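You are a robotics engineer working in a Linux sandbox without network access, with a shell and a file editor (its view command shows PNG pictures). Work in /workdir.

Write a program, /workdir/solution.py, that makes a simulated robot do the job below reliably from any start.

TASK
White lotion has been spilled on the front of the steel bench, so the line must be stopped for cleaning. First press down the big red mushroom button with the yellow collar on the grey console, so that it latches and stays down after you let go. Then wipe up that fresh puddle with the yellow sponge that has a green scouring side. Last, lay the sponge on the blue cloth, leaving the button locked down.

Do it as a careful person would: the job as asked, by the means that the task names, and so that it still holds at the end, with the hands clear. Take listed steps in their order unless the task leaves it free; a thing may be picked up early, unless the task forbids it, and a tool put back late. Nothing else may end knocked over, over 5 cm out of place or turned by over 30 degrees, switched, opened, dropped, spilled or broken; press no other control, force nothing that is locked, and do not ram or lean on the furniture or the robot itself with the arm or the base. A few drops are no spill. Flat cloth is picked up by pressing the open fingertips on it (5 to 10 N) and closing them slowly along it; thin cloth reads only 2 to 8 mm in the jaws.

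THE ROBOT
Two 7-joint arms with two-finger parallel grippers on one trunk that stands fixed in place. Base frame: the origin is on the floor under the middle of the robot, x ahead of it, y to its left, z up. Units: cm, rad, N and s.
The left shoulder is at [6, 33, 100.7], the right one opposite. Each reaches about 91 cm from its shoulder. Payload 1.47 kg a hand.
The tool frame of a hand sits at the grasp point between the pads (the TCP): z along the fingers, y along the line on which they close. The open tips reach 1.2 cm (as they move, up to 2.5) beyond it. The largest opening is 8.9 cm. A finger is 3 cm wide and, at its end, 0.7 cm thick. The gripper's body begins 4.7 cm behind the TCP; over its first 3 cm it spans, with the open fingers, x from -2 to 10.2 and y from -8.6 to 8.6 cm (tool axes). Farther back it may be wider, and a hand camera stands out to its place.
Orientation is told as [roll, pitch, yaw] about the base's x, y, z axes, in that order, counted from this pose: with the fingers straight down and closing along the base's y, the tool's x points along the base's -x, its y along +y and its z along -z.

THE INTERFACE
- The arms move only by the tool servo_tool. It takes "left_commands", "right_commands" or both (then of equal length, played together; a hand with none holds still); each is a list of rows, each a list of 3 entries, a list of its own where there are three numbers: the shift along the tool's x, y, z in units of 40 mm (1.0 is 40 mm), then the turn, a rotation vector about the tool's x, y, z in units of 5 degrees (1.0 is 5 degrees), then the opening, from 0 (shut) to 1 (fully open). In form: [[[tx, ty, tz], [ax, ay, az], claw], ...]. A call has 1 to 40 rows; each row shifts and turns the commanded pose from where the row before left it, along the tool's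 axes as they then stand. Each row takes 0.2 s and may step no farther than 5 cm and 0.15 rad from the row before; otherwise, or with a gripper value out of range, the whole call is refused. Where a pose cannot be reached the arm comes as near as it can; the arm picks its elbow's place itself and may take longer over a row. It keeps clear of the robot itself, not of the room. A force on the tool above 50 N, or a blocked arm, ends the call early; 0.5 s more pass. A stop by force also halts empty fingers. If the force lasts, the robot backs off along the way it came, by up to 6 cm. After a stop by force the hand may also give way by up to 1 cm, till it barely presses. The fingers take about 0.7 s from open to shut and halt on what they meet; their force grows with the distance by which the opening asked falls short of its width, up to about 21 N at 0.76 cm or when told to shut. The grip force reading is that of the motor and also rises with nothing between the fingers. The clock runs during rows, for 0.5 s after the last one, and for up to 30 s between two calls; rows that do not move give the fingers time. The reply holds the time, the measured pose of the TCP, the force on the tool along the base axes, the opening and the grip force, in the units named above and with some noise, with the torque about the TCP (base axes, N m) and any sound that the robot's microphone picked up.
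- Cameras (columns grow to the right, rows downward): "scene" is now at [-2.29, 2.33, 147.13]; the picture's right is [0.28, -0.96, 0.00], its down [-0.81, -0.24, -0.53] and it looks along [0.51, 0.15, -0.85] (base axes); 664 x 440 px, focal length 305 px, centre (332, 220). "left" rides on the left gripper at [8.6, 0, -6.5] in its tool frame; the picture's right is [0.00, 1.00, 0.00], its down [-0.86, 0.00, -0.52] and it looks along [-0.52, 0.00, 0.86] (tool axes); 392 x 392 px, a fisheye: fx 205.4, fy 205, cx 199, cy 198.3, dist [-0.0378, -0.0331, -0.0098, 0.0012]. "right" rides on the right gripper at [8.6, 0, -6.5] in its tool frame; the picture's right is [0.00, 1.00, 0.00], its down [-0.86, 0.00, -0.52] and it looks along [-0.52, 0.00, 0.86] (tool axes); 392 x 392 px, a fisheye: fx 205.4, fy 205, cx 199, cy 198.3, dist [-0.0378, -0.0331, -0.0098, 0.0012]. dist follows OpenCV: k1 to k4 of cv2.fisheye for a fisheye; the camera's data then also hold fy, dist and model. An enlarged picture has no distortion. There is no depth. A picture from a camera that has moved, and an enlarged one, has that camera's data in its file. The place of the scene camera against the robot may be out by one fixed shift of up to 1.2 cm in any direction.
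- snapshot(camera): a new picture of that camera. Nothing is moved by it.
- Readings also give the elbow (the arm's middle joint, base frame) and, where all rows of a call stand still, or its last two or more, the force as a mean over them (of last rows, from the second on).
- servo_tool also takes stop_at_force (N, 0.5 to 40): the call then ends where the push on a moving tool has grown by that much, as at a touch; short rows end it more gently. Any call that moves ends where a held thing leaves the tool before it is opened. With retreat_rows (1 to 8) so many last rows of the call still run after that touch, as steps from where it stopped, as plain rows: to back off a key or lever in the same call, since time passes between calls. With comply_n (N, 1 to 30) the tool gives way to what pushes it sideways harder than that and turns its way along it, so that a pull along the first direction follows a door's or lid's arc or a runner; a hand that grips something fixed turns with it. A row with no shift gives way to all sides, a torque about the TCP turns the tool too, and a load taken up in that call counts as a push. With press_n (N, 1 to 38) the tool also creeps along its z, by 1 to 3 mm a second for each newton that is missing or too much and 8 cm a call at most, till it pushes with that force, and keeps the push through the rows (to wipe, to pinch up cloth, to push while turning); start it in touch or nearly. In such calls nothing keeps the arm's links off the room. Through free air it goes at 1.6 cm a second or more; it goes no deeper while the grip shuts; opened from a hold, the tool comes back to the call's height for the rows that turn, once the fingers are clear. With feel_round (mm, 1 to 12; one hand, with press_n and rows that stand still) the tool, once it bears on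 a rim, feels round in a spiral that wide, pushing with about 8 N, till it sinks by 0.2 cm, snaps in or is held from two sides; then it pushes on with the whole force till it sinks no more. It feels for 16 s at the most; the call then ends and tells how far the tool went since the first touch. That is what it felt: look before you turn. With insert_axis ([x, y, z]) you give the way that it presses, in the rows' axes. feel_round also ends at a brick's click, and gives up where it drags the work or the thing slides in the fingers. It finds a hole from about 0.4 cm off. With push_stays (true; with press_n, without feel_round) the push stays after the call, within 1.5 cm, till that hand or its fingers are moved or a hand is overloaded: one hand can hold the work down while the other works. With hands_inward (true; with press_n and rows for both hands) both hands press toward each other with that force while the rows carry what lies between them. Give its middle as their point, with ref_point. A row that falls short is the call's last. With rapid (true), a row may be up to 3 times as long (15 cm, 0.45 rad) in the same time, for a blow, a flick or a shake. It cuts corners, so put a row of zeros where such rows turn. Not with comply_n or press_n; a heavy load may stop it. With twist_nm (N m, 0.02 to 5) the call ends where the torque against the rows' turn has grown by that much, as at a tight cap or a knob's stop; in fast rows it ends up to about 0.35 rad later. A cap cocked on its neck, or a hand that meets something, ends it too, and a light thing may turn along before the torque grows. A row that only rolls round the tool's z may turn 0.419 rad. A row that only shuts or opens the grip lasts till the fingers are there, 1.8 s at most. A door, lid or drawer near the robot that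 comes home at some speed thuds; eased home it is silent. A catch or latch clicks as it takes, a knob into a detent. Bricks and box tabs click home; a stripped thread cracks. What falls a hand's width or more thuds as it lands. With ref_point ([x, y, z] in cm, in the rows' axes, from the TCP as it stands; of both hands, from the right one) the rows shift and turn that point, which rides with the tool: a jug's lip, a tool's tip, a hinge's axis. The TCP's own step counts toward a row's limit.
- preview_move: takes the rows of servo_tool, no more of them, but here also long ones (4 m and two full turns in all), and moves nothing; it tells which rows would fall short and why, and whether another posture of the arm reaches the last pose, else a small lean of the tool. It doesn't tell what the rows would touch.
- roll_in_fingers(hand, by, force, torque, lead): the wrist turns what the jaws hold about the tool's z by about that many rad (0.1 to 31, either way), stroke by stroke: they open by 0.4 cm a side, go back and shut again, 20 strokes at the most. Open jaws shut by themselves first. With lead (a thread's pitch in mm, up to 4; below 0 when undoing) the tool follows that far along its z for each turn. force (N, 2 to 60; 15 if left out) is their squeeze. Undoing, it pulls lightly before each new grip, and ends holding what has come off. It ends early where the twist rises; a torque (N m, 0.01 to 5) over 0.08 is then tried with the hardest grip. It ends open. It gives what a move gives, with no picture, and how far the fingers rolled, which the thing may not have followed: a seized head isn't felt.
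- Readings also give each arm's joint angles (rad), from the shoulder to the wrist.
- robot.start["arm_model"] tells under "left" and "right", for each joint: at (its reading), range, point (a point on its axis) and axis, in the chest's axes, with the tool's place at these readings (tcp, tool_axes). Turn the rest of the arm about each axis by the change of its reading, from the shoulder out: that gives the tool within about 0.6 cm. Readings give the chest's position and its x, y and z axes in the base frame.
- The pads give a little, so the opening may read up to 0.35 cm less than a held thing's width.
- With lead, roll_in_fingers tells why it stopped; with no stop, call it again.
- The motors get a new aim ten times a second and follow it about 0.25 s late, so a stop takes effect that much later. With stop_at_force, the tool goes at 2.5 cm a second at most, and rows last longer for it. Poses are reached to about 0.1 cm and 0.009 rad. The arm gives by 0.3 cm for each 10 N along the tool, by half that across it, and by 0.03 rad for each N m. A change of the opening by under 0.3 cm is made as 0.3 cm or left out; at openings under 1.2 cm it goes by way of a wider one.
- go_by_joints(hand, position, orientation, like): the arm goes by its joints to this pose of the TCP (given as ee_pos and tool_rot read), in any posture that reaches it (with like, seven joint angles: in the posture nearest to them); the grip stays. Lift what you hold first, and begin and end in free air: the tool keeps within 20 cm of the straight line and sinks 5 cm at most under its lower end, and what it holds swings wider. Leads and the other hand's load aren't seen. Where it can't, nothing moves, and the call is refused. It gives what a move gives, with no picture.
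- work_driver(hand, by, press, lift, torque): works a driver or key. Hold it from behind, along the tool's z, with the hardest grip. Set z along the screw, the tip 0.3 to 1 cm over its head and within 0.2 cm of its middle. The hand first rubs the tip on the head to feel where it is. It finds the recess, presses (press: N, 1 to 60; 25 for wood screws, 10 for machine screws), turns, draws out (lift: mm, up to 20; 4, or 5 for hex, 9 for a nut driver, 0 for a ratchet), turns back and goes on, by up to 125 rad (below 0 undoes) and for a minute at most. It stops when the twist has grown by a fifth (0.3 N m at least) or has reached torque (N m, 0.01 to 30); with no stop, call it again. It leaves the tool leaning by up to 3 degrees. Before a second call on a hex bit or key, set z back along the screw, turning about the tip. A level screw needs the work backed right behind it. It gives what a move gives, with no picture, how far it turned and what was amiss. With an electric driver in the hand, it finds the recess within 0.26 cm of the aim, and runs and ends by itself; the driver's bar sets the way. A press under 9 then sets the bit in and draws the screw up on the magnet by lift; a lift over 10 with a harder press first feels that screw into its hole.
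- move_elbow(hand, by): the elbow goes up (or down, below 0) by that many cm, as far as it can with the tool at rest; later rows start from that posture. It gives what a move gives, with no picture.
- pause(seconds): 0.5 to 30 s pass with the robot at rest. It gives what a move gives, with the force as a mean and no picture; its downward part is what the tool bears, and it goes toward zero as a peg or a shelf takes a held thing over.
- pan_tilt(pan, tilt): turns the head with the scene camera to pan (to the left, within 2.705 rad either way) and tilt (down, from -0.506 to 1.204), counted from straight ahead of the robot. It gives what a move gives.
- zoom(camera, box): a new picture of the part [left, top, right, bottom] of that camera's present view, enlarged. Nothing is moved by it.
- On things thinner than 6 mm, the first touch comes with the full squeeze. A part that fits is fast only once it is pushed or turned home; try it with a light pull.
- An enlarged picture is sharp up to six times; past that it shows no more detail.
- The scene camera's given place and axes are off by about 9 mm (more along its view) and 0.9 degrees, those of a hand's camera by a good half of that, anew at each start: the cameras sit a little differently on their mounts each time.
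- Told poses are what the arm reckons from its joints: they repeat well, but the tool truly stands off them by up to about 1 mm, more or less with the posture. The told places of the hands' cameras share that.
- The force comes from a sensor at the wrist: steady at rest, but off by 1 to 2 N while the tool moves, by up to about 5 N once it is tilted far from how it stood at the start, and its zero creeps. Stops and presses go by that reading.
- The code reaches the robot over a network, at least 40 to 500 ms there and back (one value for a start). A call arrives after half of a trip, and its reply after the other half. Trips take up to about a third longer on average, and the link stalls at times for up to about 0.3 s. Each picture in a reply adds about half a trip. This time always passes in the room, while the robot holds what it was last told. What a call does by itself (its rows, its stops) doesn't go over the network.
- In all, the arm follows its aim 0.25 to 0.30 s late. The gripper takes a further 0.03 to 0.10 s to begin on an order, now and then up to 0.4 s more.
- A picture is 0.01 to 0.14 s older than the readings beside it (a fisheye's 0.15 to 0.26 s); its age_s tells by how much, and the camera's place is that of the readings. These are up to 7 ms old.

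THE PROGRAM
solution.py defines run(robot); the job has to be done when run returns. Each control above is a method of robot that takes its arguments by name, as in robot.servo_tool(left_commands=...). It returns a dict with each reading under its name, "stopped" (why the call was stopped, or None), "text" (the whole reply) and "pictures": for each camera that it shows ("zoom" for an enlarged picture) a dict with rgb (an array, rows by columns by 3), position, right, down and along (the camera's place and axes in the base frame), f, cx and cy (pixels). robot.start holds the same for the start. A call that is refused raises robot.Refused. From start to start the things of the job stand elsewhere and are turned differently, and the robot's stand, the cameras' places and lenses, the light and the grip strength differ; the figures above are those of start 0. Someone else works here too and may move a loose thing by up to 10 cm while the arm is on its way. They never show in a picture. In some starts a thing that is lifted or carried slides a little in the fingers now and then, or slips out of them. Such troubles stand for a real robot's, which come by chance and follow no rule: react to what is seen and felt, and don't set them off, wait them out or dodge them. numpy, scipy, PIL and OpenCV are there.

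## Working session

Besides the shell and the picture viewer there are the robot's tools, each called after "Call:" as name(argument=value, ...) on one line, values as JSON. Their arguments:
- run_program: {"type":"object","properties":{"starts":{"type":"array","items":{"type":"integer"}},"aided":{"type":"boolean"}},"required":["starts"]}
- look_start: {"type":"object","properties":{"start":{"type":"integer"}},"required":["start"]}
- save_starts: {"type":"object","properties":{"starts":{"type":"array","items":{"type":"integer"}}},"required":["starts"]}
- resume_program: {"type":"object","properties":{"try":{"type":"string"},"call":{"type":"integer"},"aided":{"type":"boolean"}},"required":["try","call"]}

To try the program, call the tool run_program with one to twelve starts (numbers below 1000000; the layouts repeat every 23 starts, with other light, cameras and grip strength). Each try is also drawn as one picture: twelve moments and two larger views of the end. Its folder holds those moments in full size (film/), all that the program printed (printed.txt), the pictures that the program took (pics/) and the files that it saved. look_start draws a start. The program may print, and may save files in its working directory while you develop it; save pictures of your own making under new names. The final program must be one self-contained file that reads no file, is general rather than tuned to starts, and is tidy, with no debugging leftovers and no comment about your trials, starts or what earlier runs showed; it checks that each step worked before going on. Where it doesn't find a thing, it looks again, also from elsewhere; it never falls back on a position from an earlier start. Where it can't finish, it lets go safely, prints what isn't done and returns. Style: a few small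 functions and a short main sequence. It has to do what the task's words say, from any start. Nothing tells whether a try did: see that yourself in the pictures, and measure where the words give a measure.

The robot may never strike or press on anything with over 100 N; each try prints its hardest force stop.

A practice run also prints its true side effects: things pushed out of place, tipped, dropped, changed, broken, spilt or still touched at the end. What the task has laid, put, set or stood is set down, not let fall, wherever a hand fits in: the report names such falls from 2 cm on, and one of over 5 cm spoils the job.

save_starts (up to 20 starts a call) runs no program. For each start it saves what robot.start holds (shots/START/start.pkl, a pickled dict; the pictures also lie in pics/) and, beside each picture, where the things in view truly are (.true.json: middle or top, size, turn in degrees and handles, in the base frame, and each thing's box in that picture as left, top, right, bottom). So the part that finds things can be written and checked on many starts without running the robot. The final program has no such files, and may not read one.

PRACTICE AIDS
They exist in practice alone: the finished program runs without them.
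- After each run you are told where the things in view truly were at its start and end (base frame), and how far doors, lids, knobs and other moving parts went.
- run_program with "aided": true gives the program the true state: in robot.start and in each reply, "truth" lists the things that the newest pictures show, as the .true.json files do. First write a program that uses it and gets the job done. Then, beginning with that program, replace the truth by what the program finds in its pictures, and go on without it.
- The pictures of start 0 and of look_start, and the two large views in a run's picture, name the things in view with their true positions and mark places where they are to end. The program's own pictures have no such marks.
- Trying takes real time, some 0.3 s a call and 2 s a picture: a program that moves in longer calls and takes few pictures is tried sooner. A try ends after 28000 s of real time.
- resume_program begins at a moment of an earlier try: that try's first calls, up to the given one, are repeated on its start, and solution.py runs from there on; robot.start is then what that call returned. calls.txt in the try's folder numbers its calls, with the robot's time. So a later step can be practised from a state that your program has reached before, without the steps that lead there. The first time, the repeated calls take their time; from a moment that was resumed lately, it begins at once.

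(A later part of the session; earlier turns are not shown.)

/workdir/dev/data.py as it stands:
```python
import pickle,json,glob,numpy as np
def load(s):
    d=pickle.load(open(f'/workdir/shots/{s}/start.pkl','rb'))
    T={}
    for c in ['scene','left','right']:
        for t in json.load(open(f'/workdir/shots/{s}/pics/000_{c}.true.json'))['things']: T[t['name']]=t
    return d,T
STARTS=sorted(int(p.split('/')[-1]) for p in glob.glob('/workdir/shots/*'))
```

```bash
cd /workdir && grep -v snapshot runs/013_start113/log.txt | tail -42 | cut -c1-220; grep -h "put_on_cloth" runs/012_start110/log.txt runs/011_start90/log.txt | cut -c1-200
```

```text
          > find_sponge [39.42 21.24 88.02] 9.1x6.5 yaw 1
 152.0 pick_sponge/grip/wait/_play2                   l  6 p[39.75, 21.32, 88.06] yaw0.02 F[-0.8, -0.5, 3.7] o4.8 g7.2 j4=2.54 j7=-2.30 e[10, 47, 127] 
 153.6 carry/rise_to/move/_play2                      l  4 p[39.76, 21.35, 90.98] yaw0.02 F[-0.1, -0.1, -0.1] o4.75 g6.5 j4=2.49 j7=-2.31 e[9, 48, 126] 
 159.5 inspect/carry/move/_play2                      l 26 p[40.51, 25.7, 91.2] yaw3.14 F[-0.3, -0.4, 0.1] o4.75 g6.2 j4=2.53 j7=0.40 e[3, 40, 130] 
       attempt/wipe_puddle/inspect/close_up           zoom {'camera': 'scene', 'box': [269, 200, 371, 267]}
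          > find_marks ((473, array([39.8, 12.9]), array([41.6, 14.1])), 'box', [33.5, -3.2], [47.5, 16.8], np.float64(84.82))
          > find_cloth [ 41.77 -18.12  84.82] 19.9x19.8 yaw 1
 162.9 stroke/carry/move/_play2                       l  9 p[40.52, 9.22, 91.09] yaw3.14 F[-0.1, -0.2, -0.1] o4.75 g6.6 j4=2.32 j7=0.63 e[8, 32, 130] 
 166.5 stroke/set_down/feel_down/_play2               l 21 p[40.63, 9.26, 88.33] yaw3.14 F[0.0, 0.0, 1.4] o4.8 g6.1 j4=2.36 j7=0.62 e[9, 31, 130] TOUCH
 167.8 wipe_puddle/stroke/wait/_play2                 l  3 p[40.66, 9.22, 88.19] yaw3.14 F[-0.3, 0.0, 2.7] o4.8 g7.3 j4=2.36 j7=0.62 e[9, 31, 130] 
 176.6 stroke/move/_play2                             l 40 p[40.69, 16.32, 88.0] yaw3.14 F[-0.4, -2.2, 4.0] o4.8 g7.4 j4=2.48 j7=0.51 e[7, 34, 130] 
 177.7 stroke/move/_play2                             l  2 p[40.69, 16.69, 88.0] yaw3.14 F[0.0, -2.1, 3.9] o4.8 g6.8 j4=2.49 j7=0.51 e[7, 35, 130] 
 179.2 carry/rise_to/move/_play2                      l  4 p[40.59, 16.83, 90.94] yaw3.14 F[-0.2, -0.1, -0.1] o4.75 g6.4 j4=2.44 j7=0.52 e[6, 36, 130] 
 181.5 inspect/carry/move/_play2                      l  8 p[40.56, 31.14, 91.09] yaw3.14 F[-0.1, -0.3, 0.0] o4.75 g5.9 j4=2.55 j7=0.26 e[2, 40, 129] 
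       attempt/wipe_puddle/inspect/close_up           zoom {'camera': 'scene', 'box': [245, 198, 371, 267]}
          > find_marks ((262, array([41.3, 18.6]), array([42.4, 19.5])), 'box', [33.5, -3.2], [47.5, 22.1], np.float64(84.82))
          > find_cloth [ 41.77 -18.12  84.82] 19.9x19.8 yaw 1
 184.9 stroke/carry/move/_play2                       l  9 p[41.93, 14.91, 91.11] yaw3.14 F[-0.4, -0.3, 0.2] o4.75 g6.4 j4=2.38 j7=0.52 e[7, 34, 130] 
 188.5 stroke/set_down/feel_down/_play2               l 21 p[41.98, 14.87, 88.27] yaw3.14 F[-0.5, -0.1, 1.9] o4.8 g6.4 j4=2.42 j7=0.50 e[8, 33, 130] TOUCH
 189.8 wipe_puddle/stroke/wait/_play2                 l  3 p[41.95, 14.92, 88.18] yaw3.14 F[0.0, -0.4, 2.9] o4.8 g7.8 j4=2.42 j7=0.50 e[8, 33, 130] 
 198.5 stroke/move/_play2                             l 40 p[41.97, 22.04, 87.97] yaw3.14 F[-0.2, -2.5, 4.1] o4.8 g6.6 j4=2.51 j7=0.38 e[6, 35, 130] 
 200.0 carry/rise_to/move/_play2                      l  4 p[41.95, 22.13, 91.07] yaw3.14 F[-0.1, -0.2, 0.0] o4.75 g6.1 j4=2.46 j7=0.39 e[5, 36, 130] 
 202.3 inspect/carry/move/_play2                      l  8 p[40.47, 36.55, 91.11] yaw-3.14 F[-0.4, -0.4, -0.1] o4.75 g6.3 j4=2.55 j7=0.13 e[1, 39, 129] 
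       attempt/wipe_puddle/inspect/close_up           zoom {'camera': 'scene', 'box': [222, 196, 371, 267]}
          > find_marks (None, 'box', [33.5, -3.2], [47.5, 27.5], np.float64(84.82))
          > find_cloth [ 41.77 -18.12  84.82] 19.9x19.8 yaw 1
INJ stale find_cloth
          > faked [ 43.40313446 -25.68295404  84.82      ]
INJ drop in cloth
 211.0 put_on_cloth/carry/move/_play2                 l 35 p[43.27, -25.75, 91.04] yaw-3.14 F[-0.2, -0.2, 0.1] o4.6 g0.1 j4=0.77 j7=0.99 e[20, 10, 113] 
 213.3 lay_sponge/grip/wait/_play2                    l  6 p[43.27, -25.75, 91.05] yaw-3.14 F[-0.2, -0.2, 0.2] o8.89 g0.1 j4=0.77 j7=0.99 e[20, 10, 113] 
 215.2 pick_sponge/grip/wait/_play2                   l  6 p[43.27, -25.75, 91.05] yaw-3.14 F[-0.2, -0.2, 0.1] o8.89 g0.0 j4=0.77 j7=0.99 e[20, 10, 113] 
 216.8 pick_sponge/rise_to/move/_play2                l  2 p[43.16, -25.49, 96.68] yaw-3.14 F[-0.3, 0.2, 0.1] o8.89 g0.1 j4=0.37 j7=0.98 e[21, 9, 110] 
          > find_sponge None
 218.0 rest/rise_to/move/_play2                       l  2 p[43.17, -25.53, 96.76] yaw-3.14 F[-0.2, -0.4, 0.1] o8.89 g0.0 j4=0.38 j7=0.98 e[21, 9, 110]  left hand out of reach, approached as far as the arm can: row 1 (ro
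Stopped: the left hand didn't get to [ 43. -25. 100.]: out of reach.
 219.9 attempt/let_go/grip/wait/_play2                l  6 p[43.17, -25.53, 96.76] yaw-3.14 F[-0.3, -0.3, 0.2] o8.89 g0.0 j4=0.38 j7=0.98 e[21, 9, 110] 
 220.8 let_go/rise_to/move/_play2                     l  2 p[43.15, -25.35, 97.0] yaw-3.14 F[-0.2, -0.2, 0.1] o8.89 g0.0 j4=0.38 j7=0.98 e[21, 9, 110]  left hand out of reach, approached as far as the arm can: row 1 (row
Stopped: the left hand didn't get to [ 43. -26. 100.]: out of reach.
Done: latch the button.
Done: wipe up the puddle.
Not done: lay the sponge on the cloth.
       lay_sponge/put_on_cloth/search/look            snapshot {'camera': 'scene'}
 131.3 lay_sponge/put_on_cloth/carry                  l 27 p[40.65, -18.67, 91.17] yaw-3.14 F[0.4, 0.1, -0.7] o4.8 g6.5 j4=1.42 j7=1.21 e[23, 20, 122] 
       lay_sponge/put_on_cloth/look                   snapshot {'camera': 'scene'}
 135.1 put_on_cloth/set_down/feel_down                l 16 p[40.63, -18.74, 88.47] yaw-3.14 F[0.1, 0.0, 1.1] o4.8 g6.3 j4=1.45 j7=1.22 e[23, 19, 121] TOUCH
 137.3 lay_sponge/put_on_cloth/grip/wait              l  6 p[40.61, -18.7, 88.42] yaw-3.14 F[0.2, 0.2, -0.1] o8.88 g0.0 j4=1.45 j7=1.22 e[23, 19, 121] 
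 139.4 lay_sponge/put_on_cloth/move                   l  7 p[40.56, -18.73, 106.76] yaw-3.14 F[0.1, 0.1, -0.5] o8.88 g0.0 j4=0.92 j7=1.14 e[21, 18, 121] 
       lay_sponge/put_on_cloth/search/look            snapshot {'camera': 'scene'}
 153.2 lay_sponge/put_on_cloth/carry                  l 29 p[42.37, -18.81, 91.24] yaw-3.14 F[-0.6, -0.5, 0.0] o4.85 g5.9 j4=1.36 j7=0.99 e[19, 16, 122] 
       lay_sponge/put_on_cloth/look                   snapshot {'camera': 'scene'}
 157.2 put_on_cloth/set_down/feel_down                l 17 p[42.31, -18.86, 88.45] yaw-3.14 F[-0.2, -0.1, 1.6] o4.88 g6.5 j4=1.40 j7=0.99 e[19, 16, 121] TOUCH
 159.6 lay_sponge/put_on_cloth/grip/wait              l  6 p[42.3, -18.83, 88.41] yaw-3.14 F[-0.1, -0.1, 0.2] o8.88 g0.0 j4=1.40 j7=0.99 e[19, 16, 121] 
 161.8 lay_sponge/put_on_cloth/move                   l  7 p[42.22, -18.87, 106.74] yaw-3.14 F[-0.3, -0.3, -0.2] o8.88 g0.0 j4=0.79 j7=0.99 e[19, 15, 120] 
```

```bash
cd /workdir && python3 -c "
import sys; sys.path.insert(0,'dev')
from data import *
d,T=load(0); m=d['arm_model']['left']; print(np.array(m['point'])); print(m['tcp'], d['chest position'])
P=np.array(m['point']); print(np.linalg.norm(np.diff(P,axis=0),axis=1))"; grep -v snapshot runs/013_start112/log.txt | sed -n '22,125p' | grep -vE "stroke/(wait|move)|zoom|find_cloth" | cut -c1-175
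```

```text
[[ 6.   33.    0.  ]
 [ 6.   33.    0.  ]
 [-0.06 39.2  27.99]
 [ 4.05 36.32 29.52]
 [30.5  18.05 43.65]
 [30.5  18.05 43.65]
 [36.7  13.66 33.95]]
[36.69, 13.66, 18.97] [-0.01, 0.01, 100.71]
[ 0.         29.30194021  5.24665608 35.11484444  0.         12.32079949]
  47.4 pick_sponge/grip/wait/_play2                   l  6 p[36.06, 16.01, 111.9] yaw3.14 F[0.0, -0.5, 0.1] o8.87 g0.0 j4=2.02 j7=0.42 e[-2, 34, 129] 
          > find_sponge [37.65 35.22 88.2 ] 9.2x6.3 yaw 48
INJ stale find_sponge
          > faked [41.55931985 30.2306348  88.2       ]
  51.9 pick_sponge/hover_over_sponge/move/_play2      l 16 p[41.47, 30.28, 100.26] yaw1.34 F[0.2, 0.0, 0.4] o8.87 g0.1 j4=2.33 j7=-1.59 e[0, 38, 129] 
          > find_sponge [37.13 35.44 88.2 ] 9.3x6.4 yaw 47
          > faked [41.04029214 30.44612324 88.2       ]
  53.7 pick_sponge/hover_over_sponge/move/_play2      l  3 p[41.11, 30.48, 93.2] yaw1.33 F[0.1, 0.1, 0.2] o8.87 g0.1 j4=2.50 j7=-1.61 e[1, 37, 130] 
          > find_sponge [37.06 35.48 88.2 ] 9.4x6.7 yaw 48
  55.4 hover_over_sponge/rise_to/move/_play2          l  2 p[41.04, 30.46, 97.26] yaw1.33 F[0.0, -0.1, -0.1] o8.87 g0.0 j4=2.42 j7=-1.59 e[0, 38, 129] 
  57.2 pick_sponge/hover_over_sponge/move/_play2      l  5 p[37.13, 35.46, 100.14] yaw0.83 F[0.0, -0.4, 0.0] o8.87 g0.1 j4=2.45 j7=-2.12 e[-5, 42, 127] 
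          > find_sponge [37.06 35.72 88.2 ] 9.2x6.3 yaw 48
  59.1 pick_sponge/hover_over_sponge/move/_play2      l  3 p[36.99, 35.74, 93.24] yaw0.83 F[0.4, -0.1, 0.3] o8.87 g0.0 j4=2.61 j7=-2.11 e[-4, 41, 128] 
          > find_sponge [37.08 35.76 88.2 ] 9.5x6.4 yaw 48
  66.7 pick_sponge/feel_down/_play2                   l 40 p[37.06, 35.76, 86.04] yaw0.83 F[-0.7, 0.3, 1.4] o8.87 g0.1 j4=2.73 j7=-2.13 e[0, 40, 129] TOUCH
  67.7 pick_sponge/move/_play2                        l  1 p[37.08, 35.73, 87.97] yaw0.83 F[0.3, -0.1, 0.6] o8.87 g0.1 j4=2.71 j7=-2.12 e[-2, 40, 129] 
          > find_sponge [37.11 35.86 88.04] 9.8x6.6 yaw 47
  70.5 pick_sponge/grip/wait/_play2                   l  6 p[37.09, 35.77, 88.1] yaw0.83 F[-0.2, -0.7, 3.5] o4.79 g7.6 j4=2.71 j7=-2.12 e[-2, 40, 128] 
  72.2 carry/rise_to/move/_play2                      l  4 p[37.07, 35.76, 90.95] yaw0.83 F[0.0, -0.2, 0.1] o4.76 g6.4 j4=2.65 j7=-2.12 e[-3, 41, 128] 
INJ drop in stroke
  77.6 stroke/carry/move/_play2                       l 23 p[35.23, 6.37, 91.13] yaw-3.14 F[0.0, -0.3, 0.2] o4.59 g0.0 j4=2.40 j7=0.68 e[5, 32, 130] 
  80.0 wipe_puddle/grip/wait/_play2                   l  6 p[35.22, 6.38, 91.13] yaw-3.14 F[0.0, -0.3, 0.1] o8.87 g0.1 j4=2.40 j7=0.68 e[5, 32, 130] 
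  82.1 pick_sponge/grip/wait/_play2                   l  6 p[35.22, 6.38, 91.13] yaw-3.14 F[0.0, -0.2, 0.1] o8.87 g0.1 j4=2.40 j7=0.68 e[5, 32, 130] 
  83.3 pick_sponge/rise_to/move/_play2                l  2 p[35.18, 6.37, 96.9] yaw-3.14 F[-0.1, -0.2, -0.1] o8.87 g0.1 j4=2.30 j7=0.67 e[3, 33, 130] 
          > find_sponge [35.35 14.31 88.04] 9.6x6.4 yaw 142
  88.8 pick_sponge/hover_over_sponge/move/_play2      l 21 p[35.3, 14.2, 100.05] yaw-0.67 F[0.0, -0.1, 0.1] o8.87 g0.1 j4=2.35 j7=2.82 e[-4, 30, 129] 
          > find_sponge [35.46 15.08 88.04] 9.3x6.4 yaw 142
  90.7 pick_sponge/hover_over_sponge/move/_play2      l  3 p[35.5, 15.08, 93.04] yaw-0.67 F[0.1, 0.3, 0.0] o8.87 g0.0 j4=2.52 j7=2.80 e[-2, 30, 129] 
          > find_sponge [35.54 15.05 88.04] 9.6x6.4 yaw 142
  97.9 pick_sponge/feel_down/_play2                   l 40 p[35.52, 15.14, 86.04] yaw-0.67 F[0.0, -0.2, 0.8] o8.87 g0.1 j4=2.64 j7=2.82 e[2, 30, 130] TOUCH
  99.0 pick_sponge/move/_play2                        l  1 p[35.58, 15.08, 87.99] yaw-0.67 F[-0.2, -0.3, 0.4] o8.87 g0.1 j4=2.61 j7=2.82 e[0, 30, 130] 
          > find_sponge [35.53 15.1  88.04] 9.7x6.6 yaw 142
 101.9 pick_sponge/grip/wait/_play2                   l  6 p[35.6, 15.08, 88.14] yaw-0.67 F[-0.4, -0.4, 4.2] o4.9 g7.6 j4=2.60 j7=2.82 e[0, 30, 130] 
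 103.5 carry/rise_to/move/_play2                      l  4 p[35.48, 15.1, 90.96] yaw-0.67 F[0.2, -0.2, -0.1] o4.79 g5.8 j4=2.56 j7=2.80 e[-1, 30, 129] 
 108.5 stroke/carry/move/_play2                       l 21 p[35.29, 6.26, 91.1] yaw-3.13 F[0.5, -0.1, -0.1] o4.79 g6.6 j4=2.40 j7=0.68 e[5, 31, 130] 
 112.1 stroke/set_down/feel_down/_play2               l 21 p[35.25, 6.26, 88.45] yaw-3.13 F[0.3, -0.3, 1.3] o4.83 g6.3 j4=2.44 j7=0.69 e[6, 31, 130] TOUCH
 134.9 carry/rise_to/move/_play2                      l  3 p[35.11, 21.98, 90.98] yaw-3.13 F[0.2, -0.2, 0.3] o4.79 g6.1 j4=2.67 j7=0.30 e[-3, 34, 129] 
INJ drop in inspect
 138.0 inspect/carry/move/_play2                      l 11 p[35.22, 36.22, 91.2] yaw3.14 F[0.0, -0.2, 0.1] o4.62 g0.1 j4=2.71 j7=-0.04 e[-5, 34, 128] 
 140.4 wipe_puddle/grip/wait/_play2                   l  6 p[35.22, 36.22, 91.2] yaw3.14 F[0.0, -0.2, 0.1] o8.87 g0.0 j4=2.71 j7=-0.04 e[-5, 34, 128] 
 142.5 pick_sponge/grip/wait/_play2                   l  6 p[35.22, 36.22, 91.2] yaw3.14 F[0.1, -0.2, 0.1] o8.87 g0.1 j4=2.71 j7=-0.04 e[-5, 34, 128] 
 143.7 pick_sponge/rise_to/move/_play2                l  2 p[35.21, 36.19, 96.85] yaw3.14 F[0.3, -0.2, -0.2] o8.87 g0.0 j4=2.59 j7=-0.04 e[-7, 34, 127] 
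          > find_sponge [35.07 31.23 88.04] 9.5x6.4 yaw 2
 150.2 pick_sponge/hover_over_sponge/move/_play2      l 26 p[35.1, 31.21, 99.96] yaw0.02 F[0.1, -0.2, 0.2] o8.87 g0.1 j4=2.49 j7=-2.63 e[-4, 48, 124] 
          > find_sponge [34.84 32.05 88.04] 9.4x6.4 yaw 2
 152.0 pick_sponge/hover_over_sponge/move/_play2      l  3 p[34.75, 32.04, 93.01] yaw0.03 F[0.3, 0.1, 0.2] o8.87 g0.0 j4=2.66 j7=-2.63 e[-4, 48, 124] 
          > find_sponge [34.95 32.11 88.04] 9.7x6.4 yaw 2
 159.3 pick_sponge/feel_down/_play2                   l 40 p[34.79, 32.09, 86.02] yaw0.03 F[0.1, 0.2, 1.0] o8.87 g0.7 j4=2.79 j7=-2.63 e[-2, 46, 126] TOUCH
 160.3 pick_sponge/move/_play2                        l  1 p[34.8, 32.08, 87.98] yaw0.03 F[0.2, -0.1, 0.3] o8.87 g0.1 j4=2.76 j7=-2.63 e[-3, 47, 126] 
          > find_sponge [34.49 32.13 88.02] 9.0x6.5 yaw 2
 163.2 pick_sponge/grip/wait/_play2                   l  6 p[34.84, 32.06, 88.15] yaw0.03 F[0.1, -0.3, 3.9] o4.79 g7.7 j4=2.76 j7=-2.63 e[-3, 47, 125] 
 164.6 carry/rise_to/move/_play2                      l  3 p[34.81, 32.08, 90.92] yaw0.03 F[0.3, -0.4, -0.1] o4.76 g6.4 j4=2.70 j7=-2.63 e[-4, 48, 125] 
 170.6 inspect/carry/move/_play2                      l 26 p[35.17, 36.21, 91.1] yaw3.14 F[0.2, -0.1, 0.2] o4.76 g6.1 j4=2.71 j7=-0.01 e[-5, 35, 128] 
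          > find_marks ((1614, array([35.8, 15.8]), array([42.2, 24.9])), 'box', [28.0, 6.5], [42.2, 27.2], np.float64(84.82))
 175.4 stroke/carry/move/_play2                       l 13 p[38.96, 12.1, 91.09] yaw-3.14 F[0.0, -0.5, 0.3] o4.76 g6.3 j4=2.42 j7=0.52 e[5, 32, 130] 
 179.0 stroke/set_down/feel_down/_play2               l 21 p[39.06, 12.15, 88.38] yaw-3.14 F[0.3, 0.0, 1.6] o4.76 g6.8 j4=2.46 j7=0.53 e[6, 32, 130] TOUCH
 201.6 carry/rise_to/move/_play2                      l  4 p[38.95, 27.53, 90.96] yaw-3.14 F[0.3, -0.2, -0.1] o4.76 g6.5 j4=2.60 j7=0.18 e[0, 34, 130] 
 204.0 inspect/carry/move/_play2                      l  8 p[35.16, 41.9, 91.08] yaw-3.14 F[0.3, 0.1, 0.2] o4.76 g7.0 j4=2.68 j7=-0.17 e[-4, 34, 129] 
          > find_marks (None, 'box', [28.0, 6.5], [42.2, 32.9], np.float64(84.82))
          > faked [ 39.45359837 -15.76377519  84.82      ]
INJ drop in cloth
 212.6 put_on_cloth/carry/move/_play2                 l 32 p[39.18, -15.82, 90.89] yaw3.14 F[0.2, 0.2, 0.2] o4.62 g0.1 j4=1.60 j7=1.12 e[19, 21, 124] 
 215.1 lay_sponge/grip/wait/_play2                    l  6 p[39.18, -15.82, 90.88] yaw3.14 F[0.1, 0.1, 0.2] o8.84 g0.1 j4=1.60 j7=1.12 e[19, 21, 124] 
 217.1 pick_sponge/grip/wait/_play2                   l  6 p[39.18, -15.82, 90.88] yaw3.14 F[0.1, 0.1, 0.3] o8.84 g0.0 j4=1.60 j7=1.12 e[19, 21, 124] 
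 218.3 pick_sponge/rise_to/move/_play2                l  2 p[39.15, -15.8, 96.86] yaw3.14 F[0.6, 0.0, 0.1] o8.84 g0.2 j4=1.49 j7=1.10 e[18, 21, 125] 
          > find_sponge None
 220.0 rest/rise_to/move/_play2                       l  2 p[39.17, -15.89, 99.9] yaw3.14 F[0.2, 0.1, -0.2] o8.84 g0.0 j4=1.41 j7=1.09 e[18, 21, 125] 
 223.2 hover_over_sponge/rest/move/_play2             l 12 p[36.08, 16.09, 111.97] yaw3.14 F[0.3, 0.1, 0.0] o8.84 g0.1 j4=2.02 j7=0.44 e[-2, 34, 129] 
          > find_sponge [36.51 18.81 88.02] 9.7x6.5 yaw 179
 229.9 pick_sponge/hover_over_sponge/move/_play2      l 27 p[36.51, 18.79, 100.16] yaw-0.01 F[0.4, 0.5, 0.3] o8.84 g0.0 j4=2.38 j7=-2.53 e[1, 42, 129] 
          > find_sponge [36.2  19.26 88.02] 9.4x6.4 yaw 0
 231.8 pick_sponge/hover_over_sponge/move/_play2      l  3 p[36.19, 19.28, 93.01] yaw0.00 F[0.2, 0.2, 0.6] o8.84 g0.2 j4=2.57 j7=-2.53 e[2, 41, 129] 
          > find_sponge [36.26 19.31 88.02] 9.6x6.4 yaw 180
 239.1 pick_sponge/feel_down/_play2                   l 40 p[36.23, 19.24, 86.05] yaw0.00 F[0.2, -0.2, 1.1] o8.87 g0.2 j4=2.68 j7=-2.55 e[5, 38, 130] TOUCH
 240.1 pick_sponge/move/_play2                        l  1 p[36.3, 19.26, 87.94] yaw0.01 F[0.3, 0.0, 0.7] o8.84 g0.0 j4=2.65 j7=-2.54 e[4, 39, 130] 
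          > find_sponge [35.98 19.34 88.05] 9.3x6.5 yaw 0
 243.2 pick_sponge/grip/wait/_play2                   l  6 p[36.33, 19.24, 88.12] yaw0.00 F[-0.2, 0.3, 3.7] o4.83 g7.7 j4=2.64 j7=-2.54 e[4, 39, 130] 
          > faked [ 39.43306004 -15.77592691  84.85      ]
 245.2 carry/rise_to/move/_play2                      l  4 p[36.24, 19.29, 90.99] yaw0.01 F[0.3, 0.0, 0.2] o4.79 g6.6 j4=2.60 j7=-2.53 e[3, 41, 129] 
 251.5 put_on_cloth/carry/move/_play2                 l 27 p[39.32, -15.76, 91.34] yaw3.14 F[0.5, 0.3, 0.3] o4.79 g5.9 j4=1.60 j7=0.92 e[15, 18, 125] 
          > faked [ 39.43250691 -15.67272695  84.85      ]
 255.7 put_on_cloth/set_down/feel_down/_play2         l 22 p[39.33, -15.86, 88.44] yaw-3.14 F[0.3, 0.2, 1.8] o4.83 g6.7 j4=1.64 j7=0.93 e[15, 17, 124] TOUCH
 258.1 put_on_cloth/grip/wait/_play2                  l  6 p[39.32, -15.83, 88.4] yaw-3.14 F[0.2, -0.1, 0.3] o8.84 g0.0 j4=1.64 j7=0.93 e[15, 17, 124] 
 260.4 put_on_cloth/rise_to/move/_play2               l  7 p[39.38, -15.75, 106.83] yaw-3.14 F[0.4, 0.1, 0.2] o8.84 g0.1 j4=1.19 j7=0.94 e[15, 19, 125] 
          > find_sponge [ 39.29 -16.19  88.05] 9.4x6.3 yaw 1
 262.9 pick_sponge/grip/wait/_play2                   l  6 p[39.37, -15.76, 106.88] yaw-3.14 F[0.2, -0.1, 0.3] o8.84 g0.0 j4=1.19 j7=0.94 e[15, 19, 125] 
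          > find_sponge [ 39.27 -16.19  88.05] 9.4x6.3 yaw 1
```

```bash
cd /workdir && grep -rhiE "stop|block|leant" runs/009_start3/printed.txt runs/00[345]*/printed.txt runs/010_start90/log.txt | cut -c1-330 | sort | uniq | head -12; grep -n "servo" runs/012_start100/calls.txt | sed -n '14,24p' | cut -c1-150
```

```text
       press_stop/locate_button/search/look           snapshot {'camera': 'scene'}
       press_stop/locate_button/search/turn_head      pan_tilt {'pan': 0.1, 'tilt': 0.95}
   3.6 press_stop/rest/move                           r 14 p[35.94, -55.96, 111.99] yaw-1.57 F[0.0, 0.4, 0.2] o0.0 g19.6 j4=1.90 j7=-1.80 e[-3, -43, 127] 
   9.6 press_stop/locate_button/move                  r 15 p[69.95, -34.06, 108.26] yaw-1.57 F[-0.3, -0.5, 0.5] o0.0 g19.2 j4=0.44 j7=-1.72 e[32, -33, 116]  right hand out of reach, approached as far as the arm can: row 15 (row 15: the arm is stretched; short by 3.0 cm and 0.0 rad)
 t: 10.9 | ee_pos: [41.51, 38.33, 95.1] | tool_rot: [0.002, 0.009, -0.865] | ft_force: [0.3, -0.1, 0.1] | moment: [0.03, 0.05, 0.0] | opening: 8.89 | grip_force: 0.1 | joint angles: [1.815, -1.845, -0.866, 2.285, -1.3, 2.285, -3.051] | elbow: [16.89, 60.29, 96.09] | left joints allow a turn about the tool's z of: [0.0, -6.283] |
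 t: 108.7 | ee_pos: [34.02, 16.64, 88.21] | tool_rot: [0.005, -0.002, -0.005] | ft_force: [-0.1, 1.4, 3.6] | moment: [0.1, -0.01, -0.02] | opening: 4.93 | grip_force: 7.0 | joint angles: [0.822, -0.391, -0.293, 2.672, -0.155, 0.853, -2.494] | elbow: [2.68, 38.8, 129.7] | left joints allow a turn about the tool's z of: [1.222, -6
 t: 11.0 | right_ee_pos: [66.53, -27.46, 97.02] | right_tool_rot: [-0.003, 0.0, 0.004] | right_ft_force: [0.1, -0.1, 1.5] | right_moment: [-0.03, 0.03, 0.0] | right_opening: 0.0 | right_grip_force: 15.3 | right_joint angles: [-2.257, -1.206, 1.435, 1.3, 1.244, 1.789, 2.66] | right_elbow: [27.19, -15.3, 111.82] | right joints all
 t: 115.8 | ee_pos: [33.98, 10.47, 88.2] | tool_rot: [0.007, -0.002, -0.005] | ft_force: [0.2, 1.8, 3.8] | moment: [0.05, 0.01, -0.01] | opening: 4.93 | grip_force: 6.5 | joint angles: [0.901, -0.251, -0.22, 2.56, -0.08, 0.831, -2.403] | elbow: [5.51, 35.49, 130.39] | left joints allow a turn about the tool's z of: [0.698, -6.28
 t: 117.0 | ee_pos: [33.94, 10.44, 94.04] | tool_rot: [-0.007, 0.003, 0.004] | ft_force: [0.2, -0.1, -0.4] | moment: [0.03, 0.02, -0.01] | opening: 4.83 | grip_force: 6.1 | joint angles: [0.895, -0.354, -0.206, 2.468, -0.075, 1.019, -2.396] | elbow: [3.5, 37.78, 130.0] | left joints allow a turn about the tool's z of: [0.698, -6
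 t: 119.1 | ee_pos: [34.03, 32.43, 99.98] | tool_rot: [-0.004, 0.002, 0.002] | ft_force: [0.0, -0.5, -0.5] | moment: [0.08, 0.0, -0.01] | opening: 4.83 | grip_force: 5.9 | joint angles: [0.628, -0.787, -0.464, 2.527, -0.328, 1.358, -2.78] | elbow: [-6.72, 45.1, 124.71] | left joints allow a turn about the tool's z of: [1.396, -6
 t: 12.4 | right_ee_pos: [66.53, -27.46, 97.02] | right_tool_rot: [-0.002, 0.0, 0.004] | right_ft_force: [0.2, -0.1, 1.4] | right_mean force: [0.22, -0.14, 1.41] | right_moment: [-0.01, 0.02, 0.0] | right_opening: 0.0 | right_grip_force: 14.8 | right_joint angles: [-2.257, -1.206, 1.435, 1.3, 1.244, 1.789, 2.66] | right_elbow: [
 t: 12.9 | ee_pos: [42.0, 38.0, 104.03] | tool_rot: [-0.002, 0.0, -0.876] | ft_force: [0.3, 0.0, -0.2] | moment: [0.02, 0.03, 0.0] | opening: 8.89 | grip_force: 0.1 | joint angles: [1.922, -1.627, -0.728, 2.061, -1.143, 2.325, -3.03] | elbow: [19.41, 59.5, 102.99] | left joints allow a turn about the tool's z of: [0.175, -6.283]
23:23 46.8 s servo_tool
25:25 48.3 s servo_tool
27:27 55.2 s servo_tool
28:28 56.0 s servo_tool
30:30 59.2 s servo_tool
31:31 61.0 s servo_tool
32:32 65.0 s servo_tool
33:33 68.4 s servo_tool
34:34 69.7 s servo_tool
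35:35 78.3 s servo_tool
36:36 87.0 s servo_tool
```

```bash
cd /workdir && cat > solution.py <<'E'
def run(robot):
    def go(rows, **o):
        r = robot.servo_tool(left_commands=rows, **o)
        print(r['left_ee_pos'], r['left_ft_force'], r['left_opening'], r['left_grip_force'], '| stopped:', r['stopped'], '|', [l for l in r['text'].split('\n') if not l.startswith(('t:', 'left_', 'right_', 'chest', 'head', 'left joints', 'right joints'))])
        return r
    go([[[0,0,0],[0,0,0],0.6]]*4)
    go([[[0,0,0],[0,0,0],0.6]]*3, press_n=6)
    go([[[0.1,0,0],[0,0,0],0.6]]*22, press_n=6)
    go([[[0,0,-0.2],[0,0,0],0.6]]*5)
    go([[[0,0,0],[0,0,0],0.6]]*3)
E
```

```text
(no output)
```

Call:
resume_program(try="012_start100", call=30)

```text
start 100: the program ran to its end; ended at 70 s after 5 calls; force stops 0; side effects: sponge is still touched; sponge was laid on the spill, not wiped over it; picture: runs/015_start100/film.png
truly, at the start (base frame, cm): emergency stop button middle [66.5, -27.5, 93.6], slid to 0.0 (shut 0.0, open 0.8); sponge middle [38.3, 23.3, 86.4]; wiping cloth middle [36.3, -13.2, 84.9], its own corners [[25.6, -3.5, 85.1], [26.4, -23.2, 84.9], [46.3, -22.5, 84.9], [45.5, -2.8, 85.0]], 100% lying open; check scale tare button middle [52.9, 16.7, 86.7], slid to -0.0 (shut 0.0, open 0.2); outfeed start button middle [55.5, -7.0, 91.6], slid to -0.0 (shut 0.0, open 0.3); check scale middle [61.5, 22.2, 85.7], turned -90.0 degrees; packing drawer middle [40.2, 27.0, 73.8], slid to 0.0 (shut 0.0, open 34.0); outfeed stop button middle [55.5, -13.0, 91.6], slid to -0.0 (shut 0.0, open 0.3); capper button middle [64.0, -6.5, 91.6], slid to -0.0 (shut 0.0, open 0.3); jar puck middle [58.0, 40.2, 89.2], turned -87.0 degrees;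 pusher button middle [55.5, -36.0, 91.6], slid to -0.0 (shut 0.0, open 0.3); counter reset button middle [64.0, -12.5, 91.6], slid to -0.0 (shut 0.0, open 0.3); gripper lift switch middle [55.5, -20.5, 92.0], turned to 0.0 degrees (shut 0.0, open 90.0)
truly, at the end (base frame, cm): emergency stop button middle [66.5, -27.5, 92.8], slid to 0.8 (shut 0.0, open 0.8); sponge middle [34.8, 31.3, 89.6]; wiping cloth middle [36.3, -13.2, 84.9], its own corners [[25.6, -3.5, 85.1], [26.4, -23.2, 84.9], [46.3, -22.5, 84.9], [45.5, -2.8, 85.0]], 100% lying open; packing drawer middle [40.2, 27.0, 73.8], slid to 0.0 (shut 0.0, open 34.0); check scale tare button middle [52.9, 16.7, 86.7], slid to -0.0 (shut 0.0, open 0.2); jar puck middle [58.0, 40.2, 89.2], turned -87.0 degrees; check scale middle [61.5, 22.2, 85.7], turned -90.0 degrees; jar cap middle [54.5, 55.2, 88.6], turned -50.0 degrees; filled cream jar middle [54.5, 55.2, 86.8], turned -50.0 degrees; pusher button middle [55.5, -36.0, 91.6], slid to -0.0 (shut 0.0, open 0.3); jar cap middle [55.5, 63.7, 88.6], turned -90.0 degrees; filled cream jar middle [55.5, 63.7, 86.8], turned -90.0 degrees; inner plug middle [71.4, 42.0, 85.5], turned -90.0 degrees; gripper jaw switch middle [55.5, -28.5, 92.0], turned to 0.0 degrees (shut 0.0, open 90.0); inner plug middle [71.4, 48.4, 85.5], turned -90.0 degrees; main switch middle [66.5, -35.5, 92.0], turned to 90.0 degrees (shut 0.0, open 90.0)
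truly, parts that move: emergency stop button slides from 0 (shut) to 8 (open) mm: 0 at the start, 0 to 8 on the way, 8 at the end; check scale tare button slides from 0 (shut) to 2 (open) mm: -0 at the start, -0 to -0 on the way, -0 at the end; outfeed start button slides from 0 (shut) to 3 (open) mm: -0 at the start, -0 to -0 on the way, -0 at the end; packing drawer slides from 0 (shut) to 340 (open) mm: 0 at the start, 0 to 0 on the way, 0 at the end; outfeed stop button slides from 0 (shut) to 3 (open) mm: -0 at the start, -0 to -0 on the way, -0 at the end; capper button slides from 0 (shut) to 3 (open) mm: -0 at the start, -0 to -0 on the way, -0 at the end; pusher button slides from 0 (shut) to 3 (open) mm: -0 at the start, -0 to -0 on the way, -0 at the end; counter reset button slides from 0 (shut) to 3 (open) mm: -0 at the start, -0 to -0 on the way, -0 at the end
[38.24, 24.03, 88.0] [0.3, -0.5, 2.6] 5.47 5.1 | stopped: None | []
[38.25, 23.98, 87.86] [0.1, -0.2, 4.5] 5.47 5.7 | stopped: None | []
[34.74, 31.93, 87.7] [0.9, -2.9, 5.7] 5.47 5.5 | stopped: None | []
[34.58, 32.06, 91.36] [-0.2, -0.4, 0.0] 5.44 4.2 | stopped: None | []
[34.58, 32.05, 91.39] [0.0, -0.2, 0.1] 5.44 4.4 | stopped: None | []
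```

```bash
cd /workdir && cat > solution.py <<'E'
def run(robot):
    def go(rows, **o):
        r = robot.servo_tool(left_commands=rows, **o)
        print(r['left_ee_pos'], r['left_ft_force'], r['left_opening'], r['left_grip_force'], '| stopped:', r['stopped'], '|', [l for l in r['text'].split('\n') if not l.startswith(('t:', 'left_', 'right_', 'chest', 'head', 'left joints', 'right joints'))])
        return r
    c = 0.645
    go([[[0,0,0],[0,0,0],c]]*4)
    go([[[0,0,-0.2],[0,0,0],c]]*4)
    for k in range(3):
        r = go([[[0,0,0],[0,0,0],c],[[2.5,0,0],[0,0,0],c],[[0,0,0],[0,0,0],c],[[-2.5,0,0],[0,0,0],c]]*4, rapid=True)
        if r['stopped']: return
    go([[[0,0,0.1],[0,0,0],c]]*9, stop_at_force=2)
    go([[[0,0,0],[0,0,0],c]]*3, press_n=5)
    go([[[0.1,0,0],[0,0,0],c]]*22, press_n=5)
    go([[[0,0,-0.2],[0,0,0],c]]*5)
E
```

```text
(no output)
```

Call:
resume_program(try="012_start100", call=30)

```text
start 100: the program ran to its end; ended at 86 s after 9 calls; force stops 0; side effects: sponge is still touched; sponge was laid on the spill, not wiped over it; picture: runs/016_start100/film.png
truly, at the start (base frame, cm): emergency stop button middle [66.5, -27.5, 93.6], slid to 0.0 (shut 0.0, open 0.8); sponge middle [38.3, 23.3, 86.4]; wiping cloth middle [36.3, -13.2, 84.9], its own corners [[25.6, -3.5, 85.1], [26.4, -23.2, 84.9], [46.3, -22.5, 84.9], [45.5, -2.8, 85.0]], 100% lying open; check scale tare button middle [52.9, 16.7, 86.7], slid to -0.0 (shut 0.0, open 0.2); outfeed start button middle [55.5, -7.0, 91.6], slid to -0.0 (shut 0.0, open 0.3); check scale middle [61.5, 22.2, 85.7], turned -90.0 degrees; packing drawer middle [40.2, 27.0, 73.8], slid to 0.0 (shut 0.0, open 34.0); outfeed stop button middle [55.5, -13.0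, 91.6], slid to -0.0 (shut 0.0, open 0.3); capper button middle [64.0, -6.5, 91.6], slid to -0.0 (shut 0.0, open 0.3); jar puck middle [58.0, 40.2, 89.2], turned -87.0 degrees; pusher button middle [55.5, -36.0, 91.6], slid to -0.0 (shut 0.0, open 0.3); counter reset button middle [64.0, -12.5, 91.6], slid to -0.0 (shut 0.0, open 0.3); gripper lift switch middle [55.5, -20.5, 92.0], turned to 0.0 degrees (shut 0.0, open 90.0)
truly, at the end (base frame, cm): emergency stop button middle [66.5, -27.5, 92.8], slid to 0.8 (shut 0.0, open 0.8); sponge middle [34.8, 31.5, 89.8]; wiping cloth middle [36.3, -13.2, 84.9], its own corners [[25.6, -3.5, 85.1], [26.4, -23.2, 84.9], [46.3, -22.5, 84.9], [45.5, -2.8, 85.0]], 100% lying open; packing drawer middle [40.2, 27.0, 73.8], slid to 0.0 (shut 0.0, open 34.0); check scale tare button middle [52.9, 16.7, 86.7], slid to -0.0 (shut 0.0, open 0.2); jar puck middle [58.0, 40.2, 89.2], turned -87.0 degrees; check scale middle [61.5, 22.2, 85.7], turned -90.0 degrees; pusher button middle [55.5, -36.0, 91.6], slid to -0.0 (shut 0.0, open 0.3); inner plug middle [71.4, 42.0, 85.5], turned -90.0 degrees; gripper jaw switch middle [55.5, -28.5, 92.0], turned to 0.0 degrees (shut 0.0, open 90.0); inner plug middle [71.4, 48.4, 85.5], turned -90.0 degrees; main switch middle [66.5, -35.5, 92.0], turned to 90.0 degrees (shut 0.0, open 90.0); outfeed start button middle [55.5, -7.0, 91.6], slid to -0.0 (shut 0.0, open 0.3)
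truly, parts that move: emergency stop button slides from 0 (shut) to 8 (open) mm: 0 at the start, 0 to 8 on the way, 8 at the end; check scale tare button slides from 0 (shut) to 2 (open) mm: -0 at the start, -0 to -0 on the way, -0 at the end; outfeed start button slides from 0 (shut) to 3 (open) mm: -0 at the start, -0 to -0 on the way, -0 at the end; packing drawer slides from 0 (shut) to 340 (open) mm: 0 at the start, 0 to 0 on the way, 0 at the end; outfeed stop button slides from 0 (shut) to 3 (open) mm: -0 at the start, -0 to -0 on the way, -0 at the end; capper button slides from 0 (shut) to 3 (open) mm: -0 at the start, -0 to -0 on the way, -0 at the end; pusher button slides from 0 (shut) to 3 (open) mm: -0 at the start, -0 to -0 on the way, -0 at the end; counter reset button slides from 0 (shut) to 3 (open) mm: -0 at the start, -0 to -0 on the way, -0 at the end
[38.19, 24.02, 88.01] [0.4, -0.2, 2.0] 5.72 4.5 | stopped: None | []
[38.17, 24.06, 91.14] [0.1, -0.1, -0.1] 5.69 3.5 | stopped: None | []
[38.25, 23.94, 91.15] [-0.1, -0.7, 0.1] 5.69 3.3 | stopped: None | []
[38.17, 24.15, 91.11] [0.1, -0.1, 0.0] 5.69 3.5 | stopped: None | []
[38.19, 24.06, 91.13] [0.5, -0.5, -0.2] 5.72 3.7 | stopped: None | []
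[38.16, 24.13, 87.92] [0.3, -0.1, 0.2] 5.92 3.7 | stopped: stopped in row 9 (left hand): the force on the tool changed by as much as was asked; the commanded pose now lies on the row's line, as far along as the tool got | ["stopped in row 9 (left hand): the force on the tool changed by as much as was asked; the commanded pose now lies on the row's line, as far along as the tool got"]
[38.22, 24.1, 87.79] [-0.6, 0.1, 3.6] 5.89 3.8 | stopped: None | []
[34.72, 32.06, 87.6] [0.8, -2.4, 4.9] 5.89 4.0 | stopped: None | []
[34.62, 32.08, 91.27] [0.2, -0.2, -0.4] 5.83 3.6 | stopped: None | []
```

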